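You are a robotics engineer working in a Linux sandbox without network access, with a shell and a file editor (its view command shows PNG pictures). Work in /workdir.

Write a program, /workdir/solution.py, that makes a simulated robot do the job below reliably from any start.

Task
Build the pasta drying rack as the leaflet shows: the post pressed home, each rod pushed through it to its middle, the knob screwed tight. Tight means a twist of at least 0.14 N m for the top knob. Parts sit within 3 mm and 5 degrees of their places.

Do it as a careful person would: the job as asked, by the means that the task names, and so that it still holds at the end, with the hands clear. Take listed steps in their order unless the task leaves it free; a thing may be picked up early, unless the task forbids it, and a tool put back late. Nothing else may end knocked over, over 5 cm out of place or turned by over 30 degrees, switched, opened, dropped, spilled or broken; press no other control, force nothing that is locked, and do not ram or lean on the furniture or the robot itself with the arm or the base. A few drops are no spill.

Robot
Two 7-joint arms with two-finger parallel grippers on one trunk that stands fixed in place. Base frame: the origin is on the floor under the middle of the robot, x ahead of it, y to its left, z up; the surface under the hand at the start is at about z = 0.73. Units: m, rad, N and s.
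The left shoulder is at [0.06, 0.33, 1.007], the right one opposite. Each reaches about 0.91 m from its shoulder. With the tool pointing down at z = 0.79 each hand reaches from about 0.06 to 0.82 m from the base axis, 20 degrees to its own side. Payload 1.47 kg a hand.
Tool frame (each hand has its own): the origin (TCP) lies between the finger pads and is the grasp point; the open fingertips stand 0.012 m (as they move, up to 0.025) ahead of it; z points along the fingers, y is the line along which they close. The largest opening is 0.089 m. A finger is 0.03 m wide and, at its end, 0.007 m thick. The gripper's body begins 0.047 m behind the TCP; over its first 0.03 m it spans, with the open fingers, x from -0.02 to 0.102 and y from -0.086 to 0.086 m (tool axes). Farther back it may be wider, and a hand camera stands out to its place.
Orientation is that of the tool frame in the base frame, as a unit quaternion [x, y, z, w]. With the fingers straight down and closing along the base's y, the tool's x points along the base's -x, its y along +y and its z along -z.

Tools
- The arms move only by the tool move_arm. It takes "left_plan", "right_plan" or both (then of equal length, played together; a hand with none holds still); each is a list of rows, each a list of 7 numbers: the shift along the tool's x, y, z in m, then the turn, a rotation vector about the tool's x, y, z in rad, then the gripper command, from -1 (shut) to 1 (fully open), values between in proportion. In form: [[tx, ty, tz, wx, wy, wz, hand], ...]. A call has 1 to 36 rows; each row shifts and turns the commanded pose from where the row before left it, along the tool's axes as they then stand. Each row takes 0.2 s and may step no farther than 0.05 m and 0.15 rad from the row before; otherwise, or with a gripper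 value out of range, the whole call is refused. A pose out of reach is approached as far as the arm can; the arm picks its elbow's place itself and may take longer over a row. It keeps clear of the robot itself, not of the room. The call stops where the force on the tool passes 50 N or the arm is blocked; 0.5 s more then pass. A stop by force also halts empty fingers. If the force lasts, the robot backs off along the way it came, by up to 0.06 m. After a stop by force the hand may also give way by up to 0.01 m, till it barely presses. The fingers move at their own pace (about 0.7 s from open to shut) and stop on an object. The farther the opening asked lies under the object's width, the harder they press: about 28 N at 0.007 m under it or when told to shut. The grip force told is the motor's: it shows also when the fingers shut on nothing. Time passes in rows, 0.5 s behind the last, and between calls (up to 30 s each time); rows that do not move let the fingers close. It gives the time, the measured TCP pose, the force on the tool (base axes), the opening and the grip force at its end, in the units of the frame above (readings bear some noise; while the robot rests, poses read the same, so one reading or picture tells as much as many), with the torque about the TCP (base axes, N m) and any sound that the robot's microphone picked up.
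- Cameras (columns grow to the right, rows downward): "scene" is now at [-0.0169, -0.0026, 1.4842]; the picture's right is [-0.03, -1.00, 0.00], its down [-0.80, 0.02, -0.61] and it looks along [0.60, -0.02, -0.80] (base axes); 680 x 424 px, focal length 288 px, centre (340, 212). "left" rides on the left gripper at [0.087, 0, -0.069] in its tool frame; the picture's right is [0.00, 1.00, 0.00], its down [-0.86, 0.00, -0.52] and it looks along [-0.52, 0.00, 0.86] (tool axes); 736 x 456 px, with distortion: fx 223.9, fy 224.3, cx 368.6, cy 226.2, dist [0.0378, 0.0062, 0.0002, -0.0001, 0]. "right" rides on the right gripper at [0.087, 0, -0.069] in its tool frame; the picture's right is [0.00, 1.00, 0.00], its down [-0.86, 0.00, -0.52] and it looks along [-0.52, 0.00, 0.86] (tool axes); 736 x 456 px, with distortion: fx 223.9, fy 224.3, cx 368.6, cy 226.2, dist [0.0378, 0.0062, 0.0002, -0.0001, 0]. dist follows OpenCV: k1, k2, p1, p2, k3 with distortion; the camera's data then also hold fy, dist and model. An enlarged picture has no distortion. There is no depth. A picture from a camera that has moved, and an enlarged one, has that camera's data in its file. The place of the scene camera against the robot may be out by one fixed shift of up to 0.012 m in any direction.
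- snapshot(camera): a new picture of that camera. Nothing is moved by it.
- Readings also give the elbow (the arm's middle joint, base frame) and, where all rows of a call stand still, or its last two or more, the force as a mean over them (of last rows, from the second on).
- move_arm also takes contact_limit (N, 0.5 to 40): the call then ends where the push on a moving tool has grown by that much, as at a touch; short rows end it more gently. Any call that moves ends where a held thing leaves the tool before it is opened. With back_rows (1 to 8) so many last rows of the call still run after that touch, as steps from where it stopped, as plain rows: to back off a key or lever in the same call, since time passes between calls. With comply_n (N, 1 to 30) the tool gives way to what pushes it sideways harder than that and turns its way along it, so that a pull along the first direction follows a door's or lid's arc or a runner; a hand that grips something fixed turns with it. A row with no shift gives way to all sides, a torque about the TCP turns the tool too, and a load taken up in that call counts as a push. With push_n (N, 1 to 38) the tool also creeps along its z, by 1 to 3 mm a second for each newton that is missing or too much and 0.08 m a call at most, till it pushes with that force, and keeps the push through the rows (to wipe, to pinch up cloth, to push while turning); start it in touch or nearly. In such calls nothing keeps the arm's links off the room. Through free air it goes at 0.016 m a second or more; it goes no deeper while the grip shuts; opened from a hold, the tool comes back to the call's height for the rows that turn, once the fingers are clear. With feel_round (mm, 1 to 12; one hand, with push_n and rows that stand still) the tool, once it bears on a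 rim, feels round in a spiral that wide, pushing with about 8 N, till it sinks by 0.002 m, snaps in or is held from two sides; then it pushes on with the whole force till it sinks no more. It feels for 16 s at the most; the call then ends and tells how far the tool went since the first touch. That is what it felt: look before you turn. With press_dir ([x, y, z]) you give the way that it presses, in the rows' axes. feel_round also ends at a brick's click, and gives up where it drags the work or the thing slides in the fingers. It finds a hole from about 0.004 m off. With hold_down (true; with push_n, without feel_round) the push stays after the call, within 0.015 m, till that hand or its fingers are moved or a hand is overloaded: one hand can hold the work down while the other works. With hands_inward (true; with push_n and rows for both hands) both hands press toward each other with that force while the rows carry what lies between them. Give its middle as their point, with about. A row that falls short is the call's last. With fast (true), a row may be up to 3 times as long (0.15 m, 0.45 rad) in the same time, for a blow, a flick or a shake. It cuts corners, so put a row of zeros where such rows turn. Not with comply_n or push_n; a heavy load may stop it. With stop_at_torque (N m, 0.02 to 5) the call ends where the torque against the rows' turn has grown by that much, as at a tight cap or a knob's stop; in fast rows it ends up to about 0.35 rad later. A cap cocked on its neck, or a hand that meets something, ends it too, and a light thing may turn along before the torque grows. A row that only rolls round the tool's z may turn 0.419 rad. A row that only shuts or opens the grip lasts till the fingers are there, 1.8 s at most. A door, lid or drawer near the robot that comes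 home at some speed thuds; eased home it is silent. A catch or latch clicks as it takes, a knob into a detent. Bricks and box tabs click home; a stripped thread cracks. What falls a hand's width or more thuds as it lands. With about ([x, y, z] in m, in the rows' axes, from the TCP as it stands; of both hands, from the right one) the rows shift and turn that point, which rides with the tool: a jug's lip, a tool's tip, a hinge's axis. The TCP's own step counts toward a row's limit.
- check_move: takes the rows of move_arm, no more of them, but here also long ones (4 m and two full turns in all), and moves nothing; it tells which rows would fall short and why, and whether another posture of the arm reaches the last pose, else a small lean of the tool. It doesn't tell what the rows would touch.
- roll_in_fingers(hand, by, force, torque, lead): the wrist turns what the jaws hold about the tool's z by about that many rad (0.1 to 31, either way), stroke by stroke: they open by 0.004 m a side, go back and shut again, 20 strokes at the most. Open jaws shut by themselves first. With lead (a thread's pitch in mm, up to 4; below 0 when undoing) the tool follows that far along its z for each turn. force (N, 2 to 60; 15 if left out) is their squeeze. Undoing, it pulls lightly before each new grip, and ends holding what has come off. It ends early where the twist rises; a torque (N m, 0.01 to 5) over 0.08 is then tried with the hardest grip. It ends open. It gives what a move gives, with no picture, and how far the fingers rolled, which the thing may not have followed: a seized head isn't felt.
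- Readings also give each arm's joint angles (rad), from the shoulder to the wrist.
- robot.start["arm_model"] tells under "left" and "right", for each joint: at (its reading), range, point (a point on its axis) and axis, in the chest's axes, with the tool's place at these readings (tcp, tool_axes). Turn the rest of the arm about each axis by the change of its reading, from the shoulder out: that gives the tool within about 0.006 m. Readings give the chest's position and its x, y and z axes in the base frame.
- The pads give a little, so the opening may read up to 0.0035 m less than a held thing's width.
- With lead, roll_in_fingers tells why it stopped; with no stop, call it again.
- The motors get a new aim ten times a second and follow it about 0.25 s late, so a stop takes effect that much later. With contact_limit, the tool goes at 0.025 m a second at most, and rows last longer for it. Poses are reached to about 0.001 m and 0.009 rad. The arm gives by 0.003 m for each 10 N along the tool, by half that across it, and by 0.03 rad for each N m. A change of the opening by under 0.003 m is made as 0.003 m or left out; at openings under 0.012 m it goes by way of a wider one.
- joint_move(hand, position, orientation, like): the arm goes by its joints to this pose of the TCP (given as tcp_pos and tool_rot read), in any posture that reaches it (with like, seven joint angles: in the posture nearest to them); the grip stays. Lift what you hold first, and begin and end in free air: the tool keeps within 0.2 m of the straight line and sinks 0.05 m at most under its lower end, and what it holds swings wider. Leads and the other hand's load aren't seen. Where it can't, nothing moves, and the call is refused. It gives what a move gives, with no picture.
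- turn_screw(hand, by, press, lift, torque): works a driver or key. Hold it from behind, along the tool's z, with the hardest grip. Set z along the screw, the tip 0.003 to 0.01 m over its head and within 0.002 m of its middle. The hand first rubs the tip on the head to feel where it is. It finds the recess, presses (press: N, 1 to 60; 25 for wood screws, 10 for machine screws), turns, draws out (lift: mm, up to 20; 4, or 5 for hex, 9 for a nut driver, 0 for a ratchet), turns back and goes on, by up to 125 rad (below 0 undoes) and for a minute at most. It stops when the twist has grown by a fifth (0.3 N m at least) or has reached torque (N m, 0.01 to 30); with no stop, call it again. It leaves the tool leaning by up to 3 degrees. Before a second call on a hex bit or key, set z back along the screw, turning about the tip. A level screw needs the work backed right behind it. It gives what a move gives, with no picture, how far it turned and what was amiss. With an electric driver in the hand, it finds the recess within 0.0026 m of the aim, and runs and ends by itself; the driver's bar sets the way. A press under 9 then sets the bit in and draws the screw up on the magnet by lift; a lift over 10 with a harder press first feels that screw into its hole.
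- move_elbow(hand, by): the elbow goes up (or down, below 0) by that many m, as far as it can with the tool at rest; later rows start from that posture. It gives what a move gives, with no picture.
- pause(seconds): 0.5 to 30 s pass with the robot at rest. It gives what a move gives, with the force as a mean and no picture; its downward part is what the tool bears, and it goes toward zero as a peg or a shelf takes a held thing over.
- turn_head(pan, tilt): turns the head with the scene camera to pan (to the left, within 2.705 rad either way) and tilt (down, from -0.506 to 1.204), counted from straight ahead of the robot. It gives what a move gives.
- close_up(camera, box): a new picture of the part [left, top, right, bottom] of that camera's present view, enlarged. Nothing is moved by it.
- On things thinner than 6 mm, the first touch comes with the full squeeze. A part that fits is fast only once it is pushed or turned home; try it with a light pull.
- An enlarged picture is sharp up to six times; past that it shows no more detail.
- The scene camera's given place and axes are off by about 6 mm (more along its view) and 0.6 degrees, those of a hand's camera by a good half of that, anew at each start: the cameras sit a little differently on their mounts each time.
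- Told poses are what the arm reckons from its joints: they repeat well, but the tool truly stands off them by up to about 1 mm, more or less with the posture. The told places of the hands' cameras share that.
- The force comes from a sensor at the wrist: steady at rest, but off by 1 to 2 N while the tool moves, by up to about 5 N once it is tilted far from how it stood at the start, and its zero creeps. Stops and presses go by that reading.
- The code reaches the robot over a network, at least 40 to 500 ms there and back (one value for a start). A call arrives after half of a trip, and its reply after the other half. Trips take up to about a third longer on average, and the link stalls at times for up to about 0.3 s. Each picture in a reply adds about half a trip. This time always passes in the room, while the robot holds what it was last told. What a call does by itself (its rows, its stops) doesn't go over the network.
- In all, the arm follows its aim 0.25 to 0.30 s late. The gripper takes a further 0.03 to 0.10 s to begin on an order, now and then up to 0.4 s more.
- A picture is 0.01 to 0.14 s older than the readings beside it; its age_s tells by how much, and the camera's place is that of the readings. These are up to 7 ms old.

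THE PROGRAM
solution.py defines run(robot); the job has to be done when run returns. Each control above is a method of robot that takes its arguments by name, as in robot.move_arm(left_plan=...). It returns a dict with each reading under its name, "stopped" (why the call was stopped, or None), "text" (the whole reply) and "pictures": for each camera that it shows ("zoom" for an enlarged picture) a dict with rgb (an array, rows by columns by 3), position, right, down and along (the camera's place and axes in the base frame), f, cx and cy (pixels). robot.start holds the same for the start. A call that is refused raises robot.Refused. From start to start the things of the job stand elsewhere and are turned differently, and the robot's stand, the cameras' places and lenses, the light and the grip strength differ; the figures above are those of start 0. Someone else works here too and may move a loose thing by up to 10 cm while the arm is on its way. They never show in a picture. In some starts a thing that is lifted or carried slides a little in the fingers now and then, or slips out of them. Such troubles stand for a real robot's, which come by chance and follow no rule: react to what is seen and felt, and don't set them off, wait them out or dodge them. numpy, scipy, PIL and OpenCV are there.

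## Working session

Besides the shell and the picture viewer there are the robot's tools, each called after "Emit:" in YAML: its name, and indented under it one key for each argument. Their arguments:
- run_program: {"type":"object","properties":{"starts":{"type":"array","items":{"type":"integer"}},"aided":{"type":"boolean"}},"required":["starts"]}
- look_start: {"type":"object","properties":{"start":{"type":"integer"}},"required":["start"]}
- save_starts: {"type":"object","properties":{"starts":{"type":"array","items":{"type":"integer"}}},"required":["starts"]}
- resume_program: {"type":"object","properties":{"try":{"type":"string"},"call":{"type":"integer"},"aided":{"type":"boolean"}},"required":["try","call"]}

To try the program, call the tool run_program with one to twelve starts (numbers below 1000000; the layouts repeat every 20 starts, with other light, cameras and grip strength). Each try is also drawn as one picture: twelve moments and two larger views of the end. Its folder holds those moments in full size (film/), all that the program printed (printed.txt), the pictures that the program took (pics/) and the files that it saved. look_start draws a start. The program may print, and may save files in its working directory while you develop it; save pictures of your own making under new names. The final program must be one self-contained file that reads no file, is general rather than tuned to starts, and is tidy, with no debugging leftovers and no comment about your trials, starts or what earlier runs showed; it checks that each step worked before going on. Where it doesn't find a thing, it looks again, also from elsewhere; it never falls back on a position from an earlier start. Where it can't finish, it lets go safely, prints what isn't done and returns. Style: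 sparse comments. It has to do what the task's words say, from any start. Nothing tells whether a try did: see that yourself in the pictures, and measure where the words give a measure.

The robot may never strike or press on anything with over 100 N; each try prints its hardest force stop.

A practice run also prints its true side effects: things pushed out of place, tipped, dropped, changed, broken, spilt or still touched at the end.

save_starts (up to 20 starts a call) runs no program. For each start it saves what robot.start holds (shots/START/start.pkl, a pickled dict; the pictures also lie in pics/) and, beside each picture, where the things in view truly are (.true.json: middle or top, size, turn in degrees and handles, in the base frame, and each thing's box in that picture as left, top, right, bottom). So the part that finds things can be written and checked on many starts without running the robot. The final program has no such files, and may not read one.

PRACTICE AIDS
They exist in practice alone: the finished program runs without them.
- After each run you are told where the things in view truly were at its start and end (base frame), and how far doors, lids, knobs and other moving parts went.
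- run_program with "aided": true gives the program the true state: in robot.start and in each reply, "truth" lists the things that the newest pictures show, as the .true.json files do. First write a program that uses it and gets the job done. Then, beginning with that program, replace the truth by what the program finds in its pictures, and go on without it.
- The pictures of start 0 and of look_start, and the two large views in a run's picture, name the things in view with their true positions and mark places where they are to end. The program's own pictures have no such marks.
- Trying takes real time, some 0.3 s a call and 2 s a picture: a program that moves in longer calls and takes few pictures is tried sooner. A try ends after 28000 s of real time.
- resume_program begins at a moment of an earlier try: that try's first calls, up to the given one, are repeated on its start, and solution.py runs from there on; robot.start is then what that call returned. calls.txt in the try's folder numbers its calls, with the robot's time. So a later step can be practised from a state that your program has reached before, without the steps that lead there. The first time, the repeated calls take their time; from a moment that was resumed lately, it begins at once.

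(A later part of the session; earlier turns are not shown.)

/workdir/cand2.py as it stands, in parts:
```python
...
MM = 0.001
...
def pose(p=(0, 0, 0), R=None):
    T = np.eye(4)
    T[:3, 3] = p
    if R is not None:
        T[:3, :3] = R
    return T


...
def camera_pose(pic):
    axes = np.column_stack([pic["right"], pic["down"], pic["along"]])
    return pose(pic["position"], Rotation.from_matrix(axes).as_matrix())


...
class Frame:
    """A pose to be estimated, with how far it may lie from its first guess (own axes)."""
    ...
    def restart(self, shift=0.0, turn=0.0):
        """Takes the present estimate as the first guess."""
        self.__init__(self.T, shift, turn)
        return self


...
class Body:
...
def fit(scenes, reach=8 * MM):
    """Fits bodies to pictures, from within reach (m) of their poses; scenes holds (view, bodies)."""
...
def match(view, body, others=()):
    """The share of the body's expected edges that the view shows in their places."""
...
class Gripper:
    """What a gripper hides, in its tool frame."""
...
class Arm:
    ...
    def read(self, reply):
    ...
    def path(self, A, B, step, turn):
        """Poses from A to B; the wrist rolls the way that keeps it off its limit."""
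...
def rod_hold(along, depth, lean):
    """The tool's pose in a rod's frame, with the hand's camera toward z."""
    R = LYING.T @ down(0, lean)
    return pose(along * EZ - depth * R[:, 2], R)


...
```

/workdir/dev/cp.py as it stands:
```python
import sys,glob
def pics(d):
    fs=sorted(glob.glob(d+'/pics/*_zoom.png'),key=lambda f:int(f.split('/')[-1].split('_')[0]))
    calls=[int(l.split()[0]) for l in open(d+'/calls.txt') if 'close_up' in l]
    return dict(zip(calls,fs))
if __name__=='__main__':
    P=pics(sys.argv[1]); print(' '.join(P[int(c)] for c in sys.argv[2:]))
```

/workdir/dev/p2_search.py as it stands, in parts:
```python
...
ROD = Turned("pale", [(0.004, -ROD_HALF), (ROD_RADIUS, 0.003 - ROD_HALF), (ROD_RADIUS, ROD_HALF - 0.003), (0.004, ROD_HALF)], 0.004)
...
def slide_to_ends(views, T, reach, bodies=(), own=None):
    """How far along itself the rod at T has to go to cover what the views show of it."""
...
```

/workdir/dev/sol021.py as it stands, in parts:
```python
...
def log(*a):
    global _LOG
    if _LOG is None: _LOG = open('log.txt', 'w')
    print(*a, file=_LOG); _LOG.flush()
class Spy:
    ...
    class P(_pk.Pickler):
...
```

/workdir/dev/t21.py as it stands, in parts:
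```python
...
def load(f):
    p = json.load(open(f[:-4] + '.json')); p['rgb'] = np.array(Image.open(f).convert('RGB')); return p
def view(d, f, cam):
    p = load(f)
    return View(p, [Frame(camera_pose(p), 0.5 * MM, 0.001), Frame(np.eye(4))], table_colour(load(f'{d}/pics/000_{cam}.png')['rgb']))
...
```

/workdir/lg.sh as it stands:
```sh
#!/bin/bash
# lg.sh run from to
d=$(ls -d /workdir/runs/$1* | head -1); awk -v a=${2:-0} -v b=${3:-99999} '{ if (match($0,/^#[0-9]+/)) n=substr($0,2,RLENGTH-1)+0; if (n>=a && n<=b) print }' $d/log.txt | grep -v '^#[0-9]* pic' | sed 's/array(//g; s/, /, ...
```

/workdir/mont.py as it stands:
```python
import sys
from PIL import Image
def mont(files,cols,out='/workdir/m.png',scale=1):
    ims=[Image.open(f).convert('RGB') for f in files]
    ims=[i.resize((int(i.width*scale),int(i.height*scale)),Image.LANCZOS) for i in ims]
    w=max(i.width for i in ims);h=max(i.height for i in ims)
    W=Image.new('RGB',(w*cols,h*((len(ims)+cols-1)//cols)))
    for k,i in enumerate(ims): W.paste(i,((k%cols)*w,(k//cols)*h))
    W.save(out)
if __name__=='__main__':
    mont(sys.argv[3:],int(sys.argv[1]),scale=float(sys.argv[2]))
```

View /workdir/m.png

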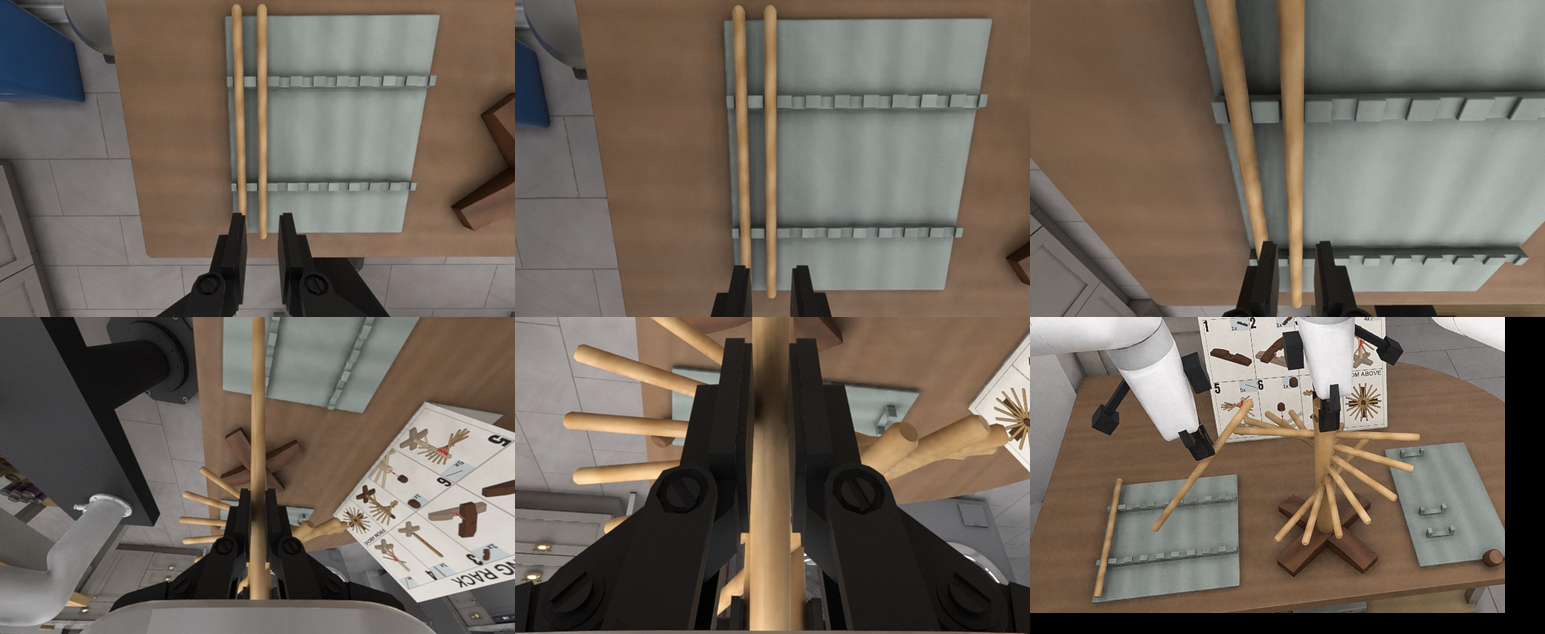

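```bash
cd /workdir && cat > dev/t30.py <<'EOF'
import glob, re, ast, numpy as np
rows=[]
for f in sorted(glob.glob('runs/0[23]*/log.txt')):
    if int(f[5:8])<26: continue
    L=open(f).read().splitlines(); step=''
    for i,l in enumerate(L):
        if l.startswith('== step'): step=l
        m=re.match(r'\s+d(\d+) (bad_)?sight (.*)',l)
        if m and ('rod' in step):
            s=ast.literal_eval(m.group(3))
            if len(s)==3: rows.append((f[5:-8],m.group(1),bool(m.group(2)),[x[-1] for x in s],step[3:22],L[i-1][:110]))
ok=[r for r in rows if not r[2]]
A=np.array([r[3] for r in ok]); print(len(ok), np.percentile(A,[0,0.2,1,5,50],axis=0))
for r in sorted(ok,key=lambda r:r[3][2])[:25]: print(r)
print('bad')
for r in rows:
    if r[2]: print(r)
EOF
python3 dev/t30.py; grep -n "self.sight(" dev/p6_job.py; sed -n 37,52p dev/p6_job.py; sed -n 128,184p dev/p6_job.py; sed -n 391,492p dev/p6_job.py
```

```text
1062 [[0.44    0.32    0.46   ]
 [0.56    0.66    0.53244]
 [0.8     0.83    0.6161 ]
 [0.84    0.87    0.71   ]
 [0.9     0.91    0.84   ]]
('027_start107', '035', False, [0.82, 0.88, 0.46], 'step 7 rod 4 after ', '  sight: held moved [0.25 0.67 0.96 4.12 0.12 0.02] rack [472.48 -76.39 729.06   0.1    0.05 116.4 ]')
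('026_start56', '021', False, [0.9, 0.9, 0.49], 'step 4 rod 1 after ', '  sight: held moved [ 0.3   0.01  0.82 -0.12  0.16  0.02] rack [ 580.36 -170.01  730.62    0.24    0.43  174.7')
('037_start156', '053', False, [0.89, 0.91, 0.53], 'step 9 rod 6 after ', '  sight: held moved [ 0.01  1.76 -1.05 -0.16 -0.03 -0.  ] rack [ 604.96 -157.74  730.09   -0.03    0.     76.5')
('037_start156', '054', False, [0.9, 0.93, 0.55], 'step 9 rod 6 after ', '  sight: held moved [ 0.01 -0.17  0.77  0.02  0.    0.  ] rack [ 605.06 -157.6   729.94   -0.03   -0.01   76.6')
('029_start72', '045', False, [0.92, 0.92, 0.56], 'step 5 rod 2 after ', '  sight: held moved [ 0.25 -0.25  0.11  0.11  0.07  0.03] rack [562.94 -58.19 729.8    0.07   0.1   96.94]')
('037_start153', '052', False, [0.9, 0.91, 0.56], 'step 9 rod 6 after ', '  sight: held moved [ 0.13  0.14 -0.21  0.08 -0.04  0.01] rack [605.51 -64.87 730.33  -0.02   0.03  75.84]')
('026_start56', '022', False, [0.89, 0.91, 0.58], 'step 4 rod 1 after ', '  sight: held moved [ -0.16   0.07 -29.96  -0.17  -0.12  -0.02] rack [ 580.53 -170.25  730.45    0.14    0.29 ')
('029_start72', '044', False, [0.86, 0.92, 0.6], 'step 5 rod 2 after ', '  sight: held moved [ 0.79 -0.89 -8.37 -1.6   0.14  0.1 ] rack [562.8  -58.18 729.76   0.08   0.1   96.95]')
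('033_start122', '049', False, [0.91, 0.85, 0.6], 'step 8 rod 5 after ', '  sight: held moved [-0.04  0.01  0.33  0.02  0.   -0.  ] rack [ 618.86 -111.1   730.33   -0.06   -0.02   97.1')
('037_start153', '051', False, [0.9, 0.91, 0.6], 'step 9 rod 6 after ', '  sight: held moved [-0.18  1.2  -0.89 -0.4   0.22 -0.01] rack [605.74 -64.76 730.27  -0.06  -0.    75.8 ]')
('037_start156', '048', False, [0.91, 0.91, 0.61], 'step 8 rod 5 after ', '  sight: held moved [-0.29  0.12  0.31 -0.05  0.08 -0.02] rack [ 604.72 -157.62  729.88   -0.03   -0.02   96.1')
('033_start122', '055', False, [0.92, 0.87, 0.62], 'step 9 rod 6 after ', '  sight: held moved [-0.14  1.14 -0.39  0.05 -0.06 -0.02] rack [ 619.16 -109.24  730.75   -0.04    0.02   76.0')
('034_start142', '047', False, [0.87, 0.9, 0.62], 'step 8 rod 5 after ', '  sight: held moved [ 0.23 -0.2  -7.6   0.26 -0.12  0.02] rack [ 603.54 -122.59  730.03    0.      0.05   95.8')
('037_start153', '057', False, [0.89, 0.93, 0.62], 'step 10 rod 7 after', '  sight: held moved [ 0.86  0.28 -3.61 -0.54  0.48  0.08] rack [606.43 -64.13 729.97  -0.04  -0.07  57.49]')
('034_start142', '048', False, [0.9, 0.92, 0.63], 'step 8 rod 5 after ', '  sight: held moved [ 0.13 -0.3   7.16 -0.01 -0.    0.01] rack [ 603.28 -122.52  729.8     0.01    0.05   95.8')
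('037_start156', '047', False, [0.88, 0.93, 0.63], 'step 8 rod 5 after ', '  sight: held moved [-0.35  1.18 -0.62 -0.21  0.1  -0.03] rack [ 604.58 -157.69  729.86   -0.03   -0.02   96.2')
('034_start139', '050', False, [0.84, 0.91, 0.64], 'step 9 rod 6 after ', '  sight: held moved [ 0.77  0.8  -0.15 -0.17  0.13  0.07] rack [548.41  -9.76 730.09  -0.     0.02  76.6 ]')
('033_start122', '048', False, [0.9, 0.85, 0.65], 'step 8 rod 5 after ', '  sight: held moved [ 0.43  0.58 -0.6   0.01  0.04  0.04] rack [ 618.96 -111.42  730.38   -0.07   -0.02   97.0')
('034_start142', '054', False, [0.93, 0.85, 0.65], 'step 9 rod 6 after ', '  sight: held moved [-0.66  0.01  0.18 -0.41  0.02 -0.06] rack [ 603.77 -121.74  729.99   -0.      0.03   77.0')
('034_start128', '057', False, [0.89, 0.93, 0.66], 'step 10 rod 7 after', '  sight: held moved [ 0.35  0.03 -0.01 -0.13 -0.03  0.03] rack [536.67 -57.65 730.12   0.04  -0.    61.67]')
('034_start142', '053', False, [0.94, 0.87, 0.66], 'step 9 rod 6 after ', '  sight: held moved [ 0.69  0.06 -0.46  0.16 -0.31  0.06] rack [ 603.94 -122.11  730.02   -0.      0.04   76.9')
('037_start153', '044', False, [0.9, 0.93, 0.66], 'step 8 rod 5 after ', '  sight: held moved [ 0.13  0.91 -1.25 -0.14  0.12  0.01] rack [605.71 -65.79 730.22  -0.04  -0.    95.78]')
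('037_start154', '058', False, [0.93, 0.93, 0.66], 'step 9 rod 6 after ', '  sight: held moved [-0.29  0.05 -0.41  0.05  0.   -0.03] rack [ 505.69  -53.26  730.06   -0.08    0.06 -103.6')
('029_start62', '045', False, [0.93, 0.9, 0.67], 'step 5 rod 2 after ', '  sight: held moved [ 0.9   1.81  0.14 -0.82 -0.    0.1 ] rack [596.73 -99.11 730.39   0.06   0.09  95.21]')
('033_start113', '054', False, [0.92, 0.93, 0.67], 'step 9 rod 6 after ', '  sight: held moved [ 0.24 -0.34 -0.02  0.01 -0.    0.02] rack [575.02 -40.   729.29   0.17   0.17  78.92]')
bad
('033_start113', '060', True, [0.51, 0.32, 0.26], 'step 10 rod 7 after', '  TROUBLE in sight the rod has slipped')
152:            held = self.sight(arm, CROSS, held, [self.eyes.view(name, self.rack_points()) for name in (arm.side, "scene")])
178:            held = self.sight(arm, POST, held, views)
283:                held = self.sight(arm, ROD, held, views)
449:                held = self.sight(arm, KNOB, held, views)
    def foot_grasps(self, arm, T, wish=None):
        """Top grasps beside the notch, with the camera over the notch.
        A foot that has fallen over is taken past the notch, which leaves that grasp to the other hand."""
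        def cost(end):
            azimuth = heading(end[:3, 0])
            turn = wrap(azimuth - arm.outward(T[:3, 3]))
            return max(abs(turn), 0 if wish is None else abs(turn + wrap(wish - azimuth, PI)))

        grasps = []
        for lean, end in product((0, -0.25), sorted((T, T @ spin(EZ * PI)), key=cost)):
            quarters = round(np.arctan2(end[2, 1], end[2, 2]) / (PI / 2))
            if quarters != -arm.sign:
                grasp = pose((0.045 if quarters else -0.045, 0, 0.02 if quarters % 2 else 0.012), down(0, lean))
                grasps.append(end @ pose(LOWER.box.mean(0), rot(EX * -quarters * PI / 2)) @ grasp)
        return grasps

            mount.restart()
        if failed:
            raise Trouble("the lower foot moved while it was looked at")
        self.rack = foot.frames[0].restart()
        self.table = self.rack.T[2, 3]
        self.built = [foot]

    def mate(self, arm, home, depth, play):
        """Lowers the held part from depth above home into its seat and presses it, to within play."""
        arm.trim(raised(home, depth + 0.003), 0.003)
        arm.move(raised(home, -0.002), step=0.002, contact_limit=5)
        if arm.tcp[2, 3] - home[2, 3] > depth - 0.003:
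            arm.press([arm.aim] * 3, 15, feel_round=3)
        arm.press([arm.aim] * 10, 25)
        if arm.tcp[2, 3] - home[2, 3] > play:
            raise Trouble("the part did not go into its seat")

    def set_cross_foot(self):
        arm, held = self.pick_foot(CROSS, self.find_foot(CROSS))
        goals = self.facing_out(arm, held, [self.rack.T @ spin(EZ * turn) for turn in (PI / 2, -PI / 2)])
        seat = inv(self.rack.T) @ goals[self.bring(arm, [[raised(goal, z) @ inv(held) for z in (0.06, 0)] for goal in goals])]
        held = self.in_hand(arm, CROSS, held)
        for height in (0.036, 0.019):
            arm.trim(raised(self.rack.T @ seat, height) @ inv(held))
            held = self.sight(arm, CROSS, held, [self.eyes.view(name, self.rack_points()) for name in (arm.side, "scene")])
        self.mate(arm, self.rack.T @ seat @ inv(held), 0.015, 0.002)
        self.let_go(arm)
        self.built.append(Body(CROSS, self.rack, Frame(seat, [0.0004, 0.0004, 0], [0, 0, 0.015])))

    def post_grasps(self, T):
        """Grasps round the post's middle, with the camera toward its top."""
        side = unit(np.cross(T[:3, 2], EZ))
        R = np.column_stack([T[:3, 2], side, np.cross(T[:3, 2], side)])
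        return [backed(pose(carry(T, along * EZ), R @ rot(EX * roll)), 0.014 if roll else 0.005)
                for along in (0.15, 0.19) for roll in (0, 0.3, -0.3)]

    def set_post(self):
        arm, top = self.right, FOOT[2] * EZ
        facing_left = toward(arm.outward(self.rack.T[:3, 3]) + 0.3)
        seats = lambda held: sorted((pose(top), pose(top, rot(EZ * PI))), key=lambda S: -(self.rack.T @ S @ inv(held))[:3, 2] @ facing_left)
        onward = lambda held: [[raised(self.rack.T @ seat, z) @ inv(held) for z in (0.07, 0)] for seat in seats(held)]
        self.park(self.left)
        held = self.pick(arm, POST, self.post_grasps, 0.062, onward)
        seat = seats(held)[self.bring(arm, onward(held))]
        held = self.in_hand(arm, POST, held)
        mouth = carry(self.rack.T, top)
        area = mouth + np.array(list(product((-0.04, 0.04), (-0.04, 0.04), (-0.03, 0.1))))
        for height in (0.039, 0.031):
            arm.trim(raised(self.rack.T @ seat, height) @ inv(held))
            views = [self.from_side(mouth, area), self.eyes.view("scene", np.vstack([area, mouth + 0.34 * EZ]))]
            held = self.sight(arm, POST, held, views)
        arm.heard.clear()
        self.mate(arm, self.rack.T @ seat @ inv(held), TENON[2], TENON[2] / 2)
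        self.let_go(arm)
        self.post = Body(POST, self.rack, Frame(seat))
        self.built.append(self.post)

    def knob_grasps(self, T):
        """Grasps from above; those come first that leave the knob most nearly in line with the fingers."""
        centre, up = middle(KNOB, T), T[:3, 2] if T[2, 2] < 0.998 else EZ
        natural = self.right.outward(centre)
        rated = []
        for azimuth in (*(natural + np.arange(-4, 5) * 0.45), heading(up), heading(up) + PI):
            slant = np.clip(np.arctan2(up @ toward(azimuth), up[2]), *LEANS)
            for lean, side in product({slant, 0, 0.25, -0.25, -0.5, *LEANS}, (0, 0.3, -0.3)):
                R = down(azimuth, lean) @ rot(EX * side)
                skew = norm(between(up, -R[:, 2]))
                cost = (skew > 0.07) + skew + 0.3 * abs(wrap(azimuth - natural)) + 0.2 * abs(lean) + abs(side)
                if abs(up @ R[:, 1]) < 0.45:
                    rated.append((cost, pose(centre + 0.005 * EZ - 0.01 * R[:, 2], R)))
        return [grasp for _, grasp in sorted(rated, key=lambda item: item[0])]

    def fetch_knob(self):
        """Gets the knob into the right hand, in line with the fingers and with the wrist bent the usual way.
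        Failing that, stands it on bare wood and takes it anew."""
        arm = self.right
        self.park(*self.arms)
        cells, room = self.bare_spots(0.08)
        reach = norm((cells - arm.shoulder)[:, :2], axis=1)
        room -= np.maximum(0.3 - norm(self.from_rack(cells), axis=1), 0) + np.maximum(np.abs(reach - 0.45) - 0.15, 0)
        for _ in range(5):
            held = self.pick(arm, KNOB, self.knob_grasps, 0.049)
            if held[2, 2] < -0.997 and arm.joints[5] > 0:
                return held
            spot = cells[np.argmax(room - 0.05 * norm(cells - arm.tcp[:3, 3], axis=1))]
            lean = np.clip(np.arctan2(-held[0, 2], -held[2, 2]), *LEANS)
            turns = [down(arm.outward(spot) + turn, lean) for turn in (0, -0.8, 0.8, -1.6, 1.6)]
            goals = [pose(spot + KNOB_RADIUS * EZ - R @ middle(KNOB, held), R) for R in turns]
            self.put_down(arm, *sorted(goals, key=lambda goal: not self.suits(arm, goal, backed(goal, 0.06))))
        raise Trouble("the knob will not stand upright")

    def knob_area(self):
        return self.post_top() + np.array(list(product((-0.03, 0.03), (-0.03, 0.03), (-0.08, 0.06))))

    def set_knob(self):
        """Brings the knob and leaves it on its stud."""
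        arm = self.right
        held = self.fetch_knob()

        def holding(height):
            R = rot(between(KNOB_HOLD @ held[:3, 2], EZ)) @ KNOB_HOLD
            return pose(self.post_top() + height * EZ - R @ held[:3, 3], R)

        beside = self.rack.T[:3, 3] + 0.25 * unit(self.from_rack(arm.aim[:3, 3])) + 0.08 * EZ
        with suppress(OutOfReach):  # it would roll far if it fell, so it is only lifted next to the rack
            self.travel(arm, pose(beside, arm.aim[:3, :3]), height=0.08, step=0.025)
        self.bring(arm, [[holding(0.035), holding(0.0)]])
        held = self.in_hand(arm, KNOB, held)
        for _ in range(3):
            for height in (0.022, 0.017):
                if held[2, 2] > -np.cos(12 * DEG):
                    raise Trouble("the knob has tilted in the fingers")
                arm.trim(holding(height))
                views = [self.from_side(self.post_top(), self.knob_area()), self.eyes.view("scene", self.knob_area()),
                         self.eyes.view("scene", self.rack_points())]
                held = self.sight(arm, KNOB, held, views)
            arm.trim(holding(0.015))
            arm.move(holding(0.0), step=0.0015, contact_limit=3)
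            gap = (arm.tcp @ held)[2, 3] - self.post_top()[2]
            if gap < STUD_HEIGHT - 2.5 * MM:
                arm.grip(0.048)
                arm.load = None
                self.knob = Body(KNOB, self.rack, Frame(pose(EZ * (FOOT[2] + POST_HEIGHT))), Frame(pose(EZ * gap)))
                return
        raise Trouble("the knob would not go onto its stud")

    def knob_gap(self):
        """Measures how far the knob stands above the post."""
        views = [self.eyes.view("scene", self.knob_area()), self.eyes.view("scene", self.rack_points())]
        seat = self.knob.frames[2].restart([0.0003, 0.0003, 0.005], [0.03, 0.03, 0])
        self.measure(views, [self.knob], 6 * MM)
        seat.restart()
        if match(views[0], self.knob, self.built) < 0.45:
            self.knob = None
            raise Trouble("the knob is not on the post")
        return seat.T[2, 3]

    def screw_knob(self):
        """Screws the knob down and tight, while the left fingers keep the top rod from swinging round."""
        arm, top = self.right, len(HOLES) - 1
        if self.knob is None:
            self.set_knob()
        gap = self.knob_gap()
        goal = pose(self.post_top() + (gap + KNOB_HEIGHT - 0.001) * EZ, KNOB_HOLD)
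        if arm.miss(goal)[0] > 0.01:
            arm.width = 0.06
            self.travel(arm, [raised(goal, 0.035), goal], height=0.39)
        arm.trim(goal)
        self.rod_offset(top, FLAT)
        self.straddle(self.rods[top].T, FLAT)
        self.left.grip(0.017)
        stiff = any(arm.roll(5 * PI, 0.1) for _ in range(4))
        self.knob.frames[2].T = pose(EZ * (arm.tcp[2, 3] - goal[2, 3] + gap))
        if self.knob_gap() > 2.5 * MM:
            if stiff:
                arm.roll(-5 * PI, 0.3)
            raise Trouble("the knob did not run down its thread")
        if not any(arm.roll(1.0, torque) for torque in (TIGHT, TIGHT, 0.8 * TIGHT)):
            raise Trouble("the knob did not come tight")
```

```bash
cd /workdir && cat > dev/t31.py <<'EOF'
import sys; sys.path[:0]=['/workdir','/workdir/dev']
from t21 import *
d='runs/043_start260'; P=pics(d)
R0=np.column_stack([[0,1,0],[-0.86,0,-0.52],[-0.52,0,0.86]]); 
import json
for c in (597,606,610,618):
    p=load(P[c]); C=camera_pose(p)
    # zoom axes may differ from the wide camera's
    print(c,{k:np.round(p[k],3) for k in ('position','right','down','along','f','cx','cy')})
    U,_,V=np.linalg.svd(R0); N=pose([0.087,0,-0.069],U@V)
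    T=C@inv(N); print(' tcp',T[:3,3],'x',T[:3,0],'z',T[:3,2])
EOF
python3 dev/t31.py; cat runs/044_start260/pics/677_left.json | head -c 600; ./lg.sh 033_start113 1 1 2>/dev/null | head -2; grep -n -B22 -A30 "TROUBLE in sight" runs/033_start113/log.txt | cut -c1-200
```

```text
597 {'position': array([0.706, 0.331, 0.889]), 'right': array([-0.009, -1.   ,  0.001]), 'down': array([-0.739,  0.008,  0.674]), 'along': array([-0.674,  0.006, -0.739]), 'f': np.float64(327.5), 'cx': np.float64(380.6), 'cy': np.float64(317.3)}
 tcp [0.607 0.332 0.839] x [ 0.981 -0.009 -0.194] z [-0.194  0.001 -0.981]
606 {'position': array([0.496, 0.216, 1.086]), 'right': array([ 0.988,  0.155, -0.004]), 'down': array([ 0.117, -0.725,  0.679]), 'along': array([ 0.102, -0.671, -0.734]), 'f': np.float64(232.8), 'cx': np.float64(368.2), 'cy': np.float64(225.6)}
 tcp [0.511 0.119 1.036] x [-0.153  0.968 -0.201] z [ 0.027 -0.199 -0.98 ]
610 {'position': array([0.496, 0.23 , 1.086]), 'right': array([0.991, 0.133, 0.005]), 'down': array([ 0.095, -0.727,  0.68 ]), 'along': array([ 0.094, -0.674, -0.733]), 'f': np.float64(232.8), 'cx': np.float64(368.2), 'cy': np.float64(225.6)}
 tcp [0.51  0.132 1.036] x [-0.13   0.971 -0.203] z [ 0.031 -0.2   -0.979]
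618 {'position': array([0.427, 0.322, 1.146]), 'right': array([0.873, 0.488, 0.   ]), 'down': array([ 0.35 , -0.628,  0.695]), 'along': array([ 0.339, -0.606, -0.719]), 'f': np.float64(232.8), 'cx': np.float64(368.2), 'cy': np.float64(225.6)}
 tcp [0.476 0.235 1.099] x [-0.475  0.851 -0.222] z [ 0.109 -0.194 -0.975]
{"position": [0.4916, 0.2504, 1.0884], "right": [0.9911, 0.1329, 0.0032], "down": [0.0969, -0.7393, 0.6664], "along": [0.0909, -0.6601, -0.7456], "f": 223.9, "cx": 368.6, "cy": 226.2, "fy": 224.3, "dist": [0.0378, 0.0062, 0.0002, -0.0001, 0], "model": "radial", "age_s": 0.087}#1 check ok 5
679-#464 t=728.4  L n=1  p=[0.6446, 0.3034, 0.7749] F=[-0.18, 0.31, 0.31] T=[-0.06, -0.03, 0.01] op=0.0152/0.1 q=[2.7, -0.9, -2.5, 1.4, -0.5, 1.2, 0.3] ey=0.41 
680-#465 t=729.5  L n=2 contact_limit=6 p=[0.6438, 0.3032, 0.769] F=[0.0, 0.2, 0.4] T=[-0.04, -0.03, 0.02] op=0.0152/0.1 q=[2.7, -0.9, -2.5, 1.4, -0.5, 1.2, 0.4] ey=0.41 
681-#466 t=730.5  L n=1  p=[0.6437, 0.3032, 0.7689] F=[-0.08, 0.24, 0.31] T=[-0.05, -0.02, 0.03] op=0.0116/28.2 q=[2.7, -0.9, -2.5, 1.4, -0.5, 1.2, 0.4] ey=0.41 
682-  take True [643.31 303.35 769.38 179.08   0.02 -18.17]
683-  d058 take [[0.96], [0.95]]
684-  held [ -0.45  -0.19  16.14 -77.73  77.61 -63.17]
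685-#467 t=731.6  L n=2  p=[0.6436, 0.3039, 0.7889] F=[-0.3, 0.1, -0.2] T=[-0.01, -0.04, 0.01] op=0.0116/27.7 q=[2.7, -0.9, -2.5, 1.4, -0.5, 1.2, 0.3] ey=0.41 
686-  route left len 0.39 top 1.05 room 0.040
687-#468 check ok 7
688-#469 t=738.4  L n=30  p=[0.555, 0.1925, 1.0456] F=[0.0, 0.3, 0.0] T=[-0.05, 0.0, 0.0] op=0.0116/27.7 q=[2.5, -0.1, -2.3, 1.8, 0.1, 1.3, 1.8] ey=0.34 
689-#470 t=739.9  R n=1  p=[0.5756, -0.0396, 1.0482] F=[0.16, 0.78, 0.03] T=[-0.12, 0.05, 0.01] op=0.048/0.0 q=[0.9, 0.5, -0.5, 1.3, 0.2, 1.5, 1.9] ey=-0.21 
690-#471 t=741.3  R n=4 contact_limit=8 p=[0.5743, -0.0378, 1.049] F=[0.18, 0.7, -0.24] T=[-0.11, 0.03, 0.01] op=0.0484/0.1 q=[0.9, 0.5, -0.5, 1.3, 0.2, 1.5, 1.7] ey=-0.21 
691-  trim [-0.47  0.01 -0.59  0.    0.   -0.05]
692-#472 t=742.6  R n=1  p=[0.5744, -0.0376, 1.0491] F=[0.63, 1.08, -0.14] T=[-0.1, 0.0, 0.01] op=0.0356/27.6 q=[0.9, 0.5, -0.5, 1.3, 0.2, 1.5, 1.7] ey=-0.21 
693-#473 t=744.2  R n=5  p=[0.5745, -0.0376, 1.0489] F=[0.3, 0.5, 3.3] T=[-0.15, 0.07, 0.24] op=0.0356/28.0 q=[0.9, 0.5, -0.5, 1.3, 0.2, 1.5, 1.9] ey=-0.21 
694-#474 pic145 scene
695-  find rack [574.27 -39.1  730.3    0.05   0.03  61.41]
696-  d059 rack [[0.91, 0.85, 0.8]]
697-#475 t=747.9  L n=8 contact_limit=5 p=[0.5373, 0.1532, 1.0157] F=[-0.16, 0.2, 0.07] T=[-0.01, -0.02, 0.02] op=0.0116/27.7 q=[2.5, -0.0, -2.2, 1.9, 0.2, 1.1, 2.0] ey=0.32 
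698-#476 pic146 left
699-#477 pic147 left
700-#478 pic148 scene
701:  TROUBLE in sight the rod has slipped
702-  d060 bad_sight [[0.9, 0.92, 0.58, 0.51], [0.74, 0.5, 0.56, 0.32], [0.92, 0.86, 0.78, 0.26]]
703-#479 t=751.7 pause L n=0 seconds=0.5 p=[0.5373, 0.1532, 1.0157] F=[-0.22, 0.25, 0.04] T=[-0.02, -0.02, 0.0] op=0.0116/28.4 q=[2.5, -0.0, -2.2, 1.9, 0.2, 1.1, 2.0] ey=0.32 
704-#479 t=751.7 pause R n=0 seconds=0.5 p=[0.5746, -0.0376, 1.0489] F=[0.09, 0.51, 3.36] T=[-0.15, 0.04, 0.22] op=0.0356/28.0 q=[0.9, 0.5, -0.5, 1.3, 0.2, 1.5, 1.9] ey=-0.21 
705-#480 t=754.3  L n=5 contact_limit=10 p=[0.5364, 0.1537, 1.0659] F=[-0.1, 0.4, -0.1] T=[-0.07, -0.03, 0.0] op=0.0116/28.0 q=[2.5, -0.0, -2.2, 1.8, 0.2, 1.3, 2.0] ey=0.32 
706-  route left len 0.43 top 1.07 room 0.033
707-#481 check ok 6
708-#482 t=772.9  L n=23 contact_limit=10 p=[0.6429, 0.3042, 0.8089] F=[0.0, 0.3, 0.1] T=[-0.04, -0.06, 0.02] op=0.0116/28.0 q=[2.6, -0.9, -2.3, 1.4, -0.6, 1.3, 0.4] ey=0.42 
709-#483 t=775.4  L n=13 contact_limit=4 p=[0.6426, 0.3042, 0.7799] F=[-0.2, 0.4, 1.1] T=[-0.03, -0.07, 0.02] op=0.0116/28.0 q=[2.6, -1.0, -2.3, 1.4, -0.7, 1.3, 0.4] ey=0.43 ['stopped in row 9 (left h
710-#484 t=776.5  L n=1  p=[0.6425, 0.3041, 0.7798] F=[-0.34, 0.35, 0.53] T=[-0.03, -0.04, 0.01] op=0.0196/0.0 q=[2.6, -1.0, -2.3, 1.4, -0.7, 1.3, 0.4] ey=0.43 
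711-#485 t=777.6  L n=2  p=[0.6553, 0.3038, 0.8385] F=[-0.3, 0.8, 0.2] T=[-0.12, -0.05, 0.03] op=0.0196/0.1 q=[2.6, -0.9, -2.3, 1.3, -0.6, 1.4, 0.4] ey=0.42 
712-  route left len 0.48 top 1.05 room 0.146
713-  route left len 0.65 top 1.15 room 0.142
714-#486 check ok 3
715-#487 t=781.2  L n=13  p=[0.3894, 0.4505, 1.049] F=[-0.4, 0.7, 0.1] T=[-0.11, -0.05, 0.01] op=0.0196/0.1 q=[1.9, 0.6, -2.5, 2.2, 0.3, 1.4, -0.7] ey=0.20 
716-#488 t=784.0 joint_move L n=0  p=[0.389, 0.4499, 1.0509] F=[-0.1, 0.5, 0.1] T=[-0.07, -0.02, 0.0] op=0.0196/0.1 q=[0.8, -0.7, -0.8, 2.2, -0.5, 1.5, 0.2] ey=0.48 
717-#489 t=785.1 pause L n=0 seconds=0.5 p=[0.3901, 0.4498, 1.0505] F=[-0.14, 0.5, 0.17] T=[-0.09, 0.0, 0.0] op=0.0196/0.0 q=[0.8, -0.7, -0.8, 2.2, -0.5, 1.5, 0.2] ey=0.48 
718-#489 t=785.1 pause R n=0 seconds=0.5 p=[0.5746, -0.0375, 1.0489] F=[0.13, 0.74, -0.22] T=[-0.12, 0.02, -0.01] op=0.0356/28.3 q=[0.9, 0.5, -0.5, 1.2, 0.2, 1.5, 1.9] ey=-0.21 
719-#490 t=786.1  R n=1  p=[0.5746, -0.0375, 1.0489] F=[0.15, 0.92, -0.29] T=[-0.16, 0.02, 0.0] op=0.056/0.0 q=[0.9, 0.5, -0.5, 1.2, 0.2, 1.5, 1.9] ey=-0.21 
720-#491 t=787.1  R n=2  p=[0.5748, -0.0377, 1.1086] F=[0.5, 1.4, -0.6] T=[-0.2, 0.06, 0.01] op=0.056/0.1 q=[0.8, 0.5, -0.5, 1.0, 0.3, 1.7, 1.9] ey=-0.21 
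721-  route right len 0.44 top 1.11 room 0.027
722-  route right len 0.57 top 1.15 room 0.043
723-#492 check ok 3
724-#493 t=790.3  R n=12  p=[0.3896, -0.4504, 1.0503] F=[0.5, 1.0, -0.1] T=[-0.16, 0.08, 0.01] op=0.056/0.0 q=[0.7, -0.7, -0.8, 2.2, -0.5, 1.5, 0.1] ey=-0.47 
725-#494 pic149 scene
726-  find rack [573.91 -39.23 730.37   0.06   0.05  61.31]
727-  d061 rack [[0.91, 0.86, 0.85]]
728-#495 pic150 scene
729-#496 pic151 scene
730-  recognise rod far [ 0.3658 -0.0367  0.7568] axis [ 0.16  0.99 -0.  ] share 0.29
731-  d062
```

```bash
cd /workdir && cat > dev/t31.py <<'EOF'
import sys; sys.path[:0]=['/workdir','/workdir/dev']
from t21 import *
d='runs/043_start260'; P=pics(d)
R0=np.column_stack([[0,1,0],[-0.86,0,-0.52],[-0.52,0,0.86]]); U,_,V=np.linalg.svd(R0); N=pose([0.087,0,-0.069],U@V)
for c in (606,610):
    T=camera_pose(load(P[c]))@inv(N)
    grip=[Body(Gripper(0.0112),Frame(T))]
    for along in (0,-0.025,0.045):
      for doubt in (1,3):
        views=[view(d,P[c],'left'),view(d,P[c+1],'left'),view(d,P[c+2],'scene')]
        for v in views: v.clutter=grip; v.frames[1].restart(0.002,0.005)
        held=inv(rod_hold(along,0.016,0.2))
        part=Body(ROD,Frame(T,0.003*doubt,0.03*doubt),Frame(held))
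        fit([(v,[part]) for v in views],4*MM*doubt)
        print(c,along,doubt,[round(float(match(v,part)),2) for v in views],part.T[:3,3],part.T[:3,2],slide_to_ends(views,part.T,0.03))
EOF
python3 dev/t31.py; grep -h "sight: held moved" runs/03[347]*/log.txt | python3 -c "
import sys,re,numpy as np
A=np.array([[float(x) for x in re.search(r'moved \[(.*?)\]',l).group(1).split()] for l in sys.stdin])
print(len(A)); print(np.percentile(np.abs(A),[50,90,99,100],axis=0).round(1)); print(np.sort(np.abs(A[:,2]))[-15:])"
```

```text
606 0 1 [0.53, 0.46, 0.36] [0.511 0.115 1.022] [-0.188  0.982 -0.001] -0.027999999999999997
606 0 3 [0.58, 0.5, 0.36] [0.512 0.118 1.028] [-0.121  0.99  -0.078] -0.017999999999999988
606 -0.025 1 [0.51, 0.44, 0.29] [0.507 0.14  1.021] [-0.187  0.982 -0.008] -0.03
606 -0.025 3 [0.53, 0.38, 0.28] [0.509 0.139 1.025] [-0.109  0.989 -0.101] -0.03
606 0.045 1 [0.59, 0.49, 0.37] [0.519 0.071 1.021] [-0.188  0.982 -0.   ] -0.03
606 0.045 3 [0.54, 0.42, 0.34] [0.517 0.073 1.028] [-0.113  0.99  -0.081] -0.027999999999999997
610 0 1 [0.53, 0.55, 0.31] [0.511 0.128 1.023] [-0.098  0.995 -0.02 ] -0.03
610 0 3 [0.65, 0.51, 0.27] [0.512 0.123 1.026] [-0.099  0.99  -0.102] -0.01999999999999999
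610 -0.025 1 [0.55, 0.49, 0.36] [0.508 0.154 1.022] [-0.099  0.995 -0.024] -0.03
610 -0.025 3 [0.6, 0.54, 0.33] [0.509 0.153 1.022] [-0.098  0.984 -0.15 ] -0.024999999999999994
610 0.045 1 [0.59, 0.54, 0.32] [0.515 0.083 1.024] [-0.098  0.995 -0.033] -0.027999999999999997
610 0.045 3 [0.62, 0.51, 0.27] [0.516 0.076 1.03 ] [-0.098  0.991 -0.092] -0.03
878
[[ 0.2  0.3  0.3  0.1  0.1  0. ]
 [ 1.   1.   1.3  0.3  0.4  0.1]
 [ 1.9  1.9  7.7  3.2  1.   0.4]
 [ 2.8  3.4 33.5  5.7  3.8  0.9]]
[ 2.88  3.61  4.53  7.16  7.6   7.71  7.72  7.73  8.8   9.7  10.54 11.03
 15.04 22.74 33.52]
```

```bash
cd /workdir && cat >> dev/t30.py <<'EOF'
print('by mean')
for r in sorted(ok,key=lambda r:np.mean(r[3]))[:10]: print(round(np.mean(r[3]),2),r)
print('by max')
for r in sorted(ok,key=lambda r:max(r[3]))[:6]: print(r)
EOF
python3 dev/t30.py | sed -n '/by mean/,$p' | cut -c1-190
python3 - <<'EOF'
import glob,re,ast,numpy as np
rows=[]
for f in sorted(glob.glob('/workdir/runs/0[23]*/log.txt')):
    if int(f.split('/')[3][:3])<26: continue
    L=open(f).read().splitlines()
    for i,l in enumerate(L):
        m=re.match(r'\s+d(\d+) (offset|bad_rod_offset) (.*)',l)
        if m:
            s=ast.literal_eval(m.group(3)); rows.append((f.split('/')[3],m.group(1),m.group(2),[x[-1] for x in s]))
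ok=[r for r in rows if r[2]=='offset']; A=np.array([r[3] for r in ok]); print(len(A),np.percentile(A,[0,0.2,1,5,50],axis=0), np.percentile(A.max(1),[0,0.2,1,5,50]))
for r in rows:
    if r[2]!='offset': print(r)
EOF
```

```text
by mean
0.66 ('033_start120', '026', False, [0.53, 0.55, 0.91], 'step 5 rod 2 after ', '  sight: held moved [ 0.03 -0.66  0.17 -4.65 -0.67 -0.04] rack [568.03 -44.7  730.42  -0.1    0.14 -24.28]')
0.66 ('033_start120', '029', False, [0.44, 0.68, 0.87], 'step 5 rod 2 after ', '  sight: held moved [-1.12 -0.53  0.22 -0.58  0.7  -0.04] rack [568.37 -47.24 730.51  -0.12   0.11 -24.58]')
0.67 ('033_start120', '030', False, [0.56, 0.66, 0.8], 'step 5 rod 2 after ', '  sight: held moved [ 0.26  0.59 -0.35  0.28 -0.23  0.  ] rack [569.14 -49.59 730.57  -0.1    0.13 -24.67]')
0.7 ('033_start120', '027', False, [0.9, 0.32, 0.87], 'step 5 rod 2 after ', '  sight: held moved [-1.17 -0.93 -0.86 -0.73  0.63 -0.04] rack [568.13 -44.97 730.54  -0.09   0.11 -24.35]')
0.71 ('033_start120', '028', False, [0.57, 0.67, 0.89], 'step 5 rod 2 after ', '  sight: held moved [ 1.76  0.1   0.19 -0.85 -1.1   0.06] rack [568.35 -47.45 730.35  -0.14   0.07 -24.51]')
0.72 ('037_start164', '022', False, [0.56, 0.66, 0.93], 'step 4 rod 1 after ', '  sight: held moved [ 0.57  1.3   1.57  0.8  -0.96  0.04] rack [ 566.54 -157.2   730.4    -0.28    0.09   -5.1
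0.72 ('027_start107', '035', False, [0.82, 0.88, 0.46], 'step 7 rod 4 after ', '  sight: held moved [0.25 0.67 0.96 4.12 0.12 0.02] rack [472.48 -76.39 729.06   0.1    0.05 116.4 ]')
0.76 ('026_start56', '021', False, [0.9, 0.9, 0.49], 'step 4 rod 1 after ', '  sight: held moved [ 0.3   0.01  0.82 -0.12  0.16  0.02] rack [ 580.36 -170.01  730.62    0.24    0.43  174.7')
0.78 ('037_start156', '053', False, [0.89, 0.91, 0.53], 'step 9 rod 6 after ', '  sight: held moved [ 0.01  1.76 -1.05 -0.16 -0.03 -0.  ] rack [ 604.96 -157.74  730.09   -0.03    0.     76.5
0.79 ('033_start122', '049', False, [0.91, 0.85, 0.6], 'step 8 rod 5 after ', '  sight: held moved [-0.04  0.01  0.33  0.02  0.   -0.  ] rack [ 618.86 -111.1   730.33   -0.06   -0.02   97.1'
by max
('033_start120', '030', False, [0.56, 0.66, 0.8], 'step 5 rod 2 after ', '  sight: held moved [ 0.26  0.59 -0.35  0.28 -0.23  0.  ] rack [569.14 -49.59 730.57  -0.1    0.13 -24.67]')
('034_start131', '072', False, [0.83, 0.84, 0.76], 'step 10 rod 7 after', '  sight: held moved [-0.03 -1.78  0.5   3.35  0.08 -0.01] rack [504.57 -53.19 729.76   0.04   0.07  57.21]')
('034_start125', '046', False, [0.8, 0.85, 0.83], 'step 8 rod 5 after ', '  sight: held moved [-0.09 -0.29  0.01  0.01 -0.03 -0.01] rack [ 539.67 -104.79  729.43    0.06    0.06   96.0')
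('034_start125', '045', False, [0.84, 0.86, 0.81], 'step 8 rod 5 after ', '  sight: held moved [0.22 0.36 0.65 0.12 0.42 0.02] rack [ 539.56 -104.95  729.4     0.03    0.07   96.02]')
('034_start125', '072', False, [0.82, 0.84, 0.86], 'step 12 rod 9 after', '  sight: held moved [-0.21  0.24  0.27 -0.02  0.01 -0.02] rack [ 531.43 -108.33  729.96    0.      0.02   16.6')
('034_start126', '068', False, [0.86, 0.83, 0.84], 'step 11 rod 8 after', '  sight: held moved [ 0.43 -0.34 -7.71 -0.12  0.07  0.04] rack [ 515.07    9.99  729.57    0.02   -0.04 -140.5')
1211 [[0.66  0.47 ]
 [0.69  0.54 ]
 [0.72  0.58 ]
 [0.785 0.66 ]
 [0.86  0.83 ]] [0.7    0.7284 0.78   0.81   0.87  ]
('026_start56', '023', 'bad_rod_offset', [0.54, 0.44])
('026_start56', '026', 'bad_rod_offset', [0.47, 0.44])
('026_start56', '029', 'bad_rod_offset', [0.54, 0.42])
('026_start56', '032', 'bad_rod_offset', [0.48, 0.4])
('026_start56', '035', 'bad_rod_offset', [0.49, 0.41])
('026_start56', '038', 'bad_rod_offset', [0.49, 0.43])
('026_start56', '041', 'bad_rod_offset', [0.52, 0.43])
('029_start72', '133', 'bad_rod_offset', [0.44, 0.45])
```

```bash
cd /workdir && ls runs/026_start56/d02[1-3]* ; grep -n -A16 "d021 sight" runs/026_start56/log.txt | cut -c1-170; python3 mont.py 3 0.7 runs/026_start56/d021_sight_0.jpg runs/026_start56/d021_sight_2.jpg runs/026_start56/d022_sight_2.jpg runs/026_start56/d022_sight_0.jpg runs/026_start56/d023*_0.jpg runs/026_start56/d023*_1.jpg
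```

```text
runs/026_start56/d021_sight_0.jpg
runs/026_start56/d021_sight_1.jpg
runs/026_start56/d021_sight_2.jpg
runs/026_start56/d022_sight_0.jpg
runs/026_start56/d022_sight_1.jpg
runs/026_start56/d022_sight_2.jpg
runs/026_start56/d023_bad_rod_offset_0.jpg
runs/026_start56/d023_bad_rod_offset_1.jpg
299:  d021 sight [[0.91, 0.67, 0.84, 0.9], [0.91, 0.0, 0.83, 0.9], [0.82, 0.95, 0.92, 0.49]]
300-#196 t=259.2  L n=5 contact_limit=5 p=[0.568, -0.0161, 0.8963] F=[0.77, 0.06, 0.09] T=[-0.03, 0.11, -0.02] op=0.0115/28.1 q=[1.3, 0.7, -1.0, 1.6, 0.9, 1.1, 1.7] ey=0.
301-#197 pic62 left
302-#198 pic63 left
303-#199 pic64 scene
304-  sight: held moved [ -0.16   0.07 -29.96  -0.17  -0.12  -0.02] rack [ 580.53 -170.25  730.45    0.14    0.29  174.76]
305-  d022 sight [[0.93, 0.85, 0.73, 0.89], [0.93, 0.0, 0.77, 0.91], [0.84, 0.92, 0.95, 0.58]]
306-#200 t=262.6  L n=5 contact_limit=8 p=[0.5654, 0.0085, 0.8968] F=[0.63, 0.35, 0.13] T=[-0.03, 0.09, -0.02] op=0.0115/28.0 q=[1.3, 0.7, -1.1, 1.7, 0.9, 1.1, 1.7] ey=0.
307-#201 t=263.8  L n=3 contact_limit=8 p=[0.5654, 0.0085, 0.8967] F=[0.65, 0.25, 0.12] T=[-0.06, 0.1, -0.02] op=0.0115/28.2 q=[1.3, 0.7, -1.1, 1.7, 0.9, 1.1, 1.7] ey=0.1
308-#202 t=265.0  L n=3 contact_limit=8 p=[0.5664, 0.0095, 0.898] F=[0.6, 0.14, 0.17] T=[-0.02, 0.1, -0.02] op=0.0115/27.9 q=[1.3, 0.7, -1.1, 1.7, 0.9, 1.1, 1.7] ey=0.14 
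309-  trim [ 0.58  0.55 -0.43 -0.11 -0.07  0.03]
310-#203 t=270.3  L n=23 contact_limit=3 p=[0.5699, -0.0395, 0.8976] F=[0.49, 0.29, 0.3] T=[-0.05, 0.07, 0.0] op=0.0115/28.0 q=[1.3, 0.8, -1.0, 1.5, 0.9, 1.2, 1.8] ey=0.1
311-#204 t=271.3  L n=1  p=[0.5697, -0.0395, 0.8977] F=[0.52, 0.31, 0.43] T=[-0.05, 0.1, -0.01] op=0.0275/0.1 q=[1.3, 0.8, -1.0, 1.5, 0.9, 1.2, 1.8] ey=0.13 
312-#205 t=274.6  L n=13  p=[0.5382, 0.1455, 0.9617] F=[0.7, 0.2, 0.4] T=[-0.02, 0.12, -0.03] op=0.0275/0.0 q=[1.7, 0.4, -1.5, 2.0, 0.7, 1.1, 1.9] ey=0.20 
313-#206 pic65 left
314-#207 pic66 scene
315-  TROUBLE in rod_offset the rod is not where it was left
```

View /workdir/m.png

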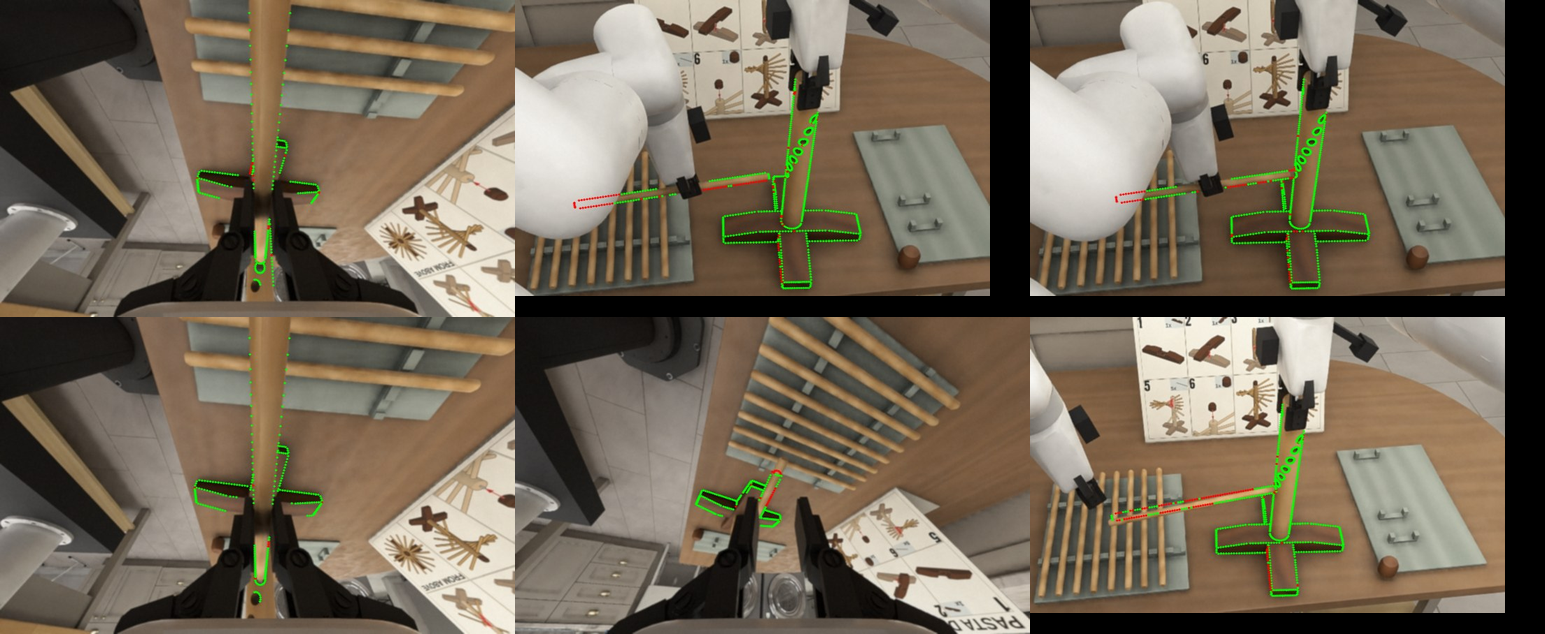

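```bash
cd /workdir && for r in 043_start240 043_start260; do echo $r; grep -n pause runs/$r/calls.txt | awk -F: '{print $2}' | tr '\n' ';'; echo; done; python3 - <<'EOF'
import sys; sys.path.insert(0,'/workdir/dev')
from cp import pics
for r in ('043_start240','043_start260'):
    d='/workdir/runs/'+r; L=[l.split() for l in open(d+'/calls.txt')]
    P=pics(d)
    for i,l in enumerate(L):
        if l[-1]=='pause' and [x[-1] for x in L[i-3:i]]==['close_up']*3: print(r,l[0],P[int(L[i-3][0])].split('/')[-1],P[int(L[i-1][0])].split('/')[-1])
EOF
```

```text
043_start240
168 278.2 s pause;252 420.7 s pause;261 456.9 s pause;293 502.6 s pause;547 985.2 s pause;553 996.8 s pause;591 1050.7 s pause;751 1342.6 s pause;757 1354.3 s pause;846 1666.6 s pause;851 1674.8 s pause;
043_start260
189 289.3 s pause;441 726.6 s pause;451 760.3 s pause;486 803.2 s pause;620 1027.4 s pause;626 1038.9 s pause;632 1046.8 s pause;646 1068.2 s pause;651 1076.1 s pause;657 1083.5 s pause;672 1107.9 s pause;677 1115.5 s pause;683 1123.2 s pause;697 1146.7 s pause;702 1154.7 s pause;708 1162.5 s pause;720 1181.4 s pause;725 1189.1 s pause;732 1197.8 s pause;746 1219.5 s pause;751 1227.3 s pause;757 1235.0 s pause;785 1278.6 s pause;790 1286.4 s pause;
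043_start240 547 598_zoom.png 600_zoom.png
043_start260 441 487_zoom.png 489_zoom.png
043_start260 785 842_zoom.png 844_zoom.png
```

```bash
cd /workdir && python3 mont.py 4 0.55 runs/043_start240/pics/{598,600}_zoom.png runs/043_start260/pics/{487,489,842,844}_zoom.png runs/033_start113/d060_bad_sight_{0,2}.jpg
```

```text
(no output)
```

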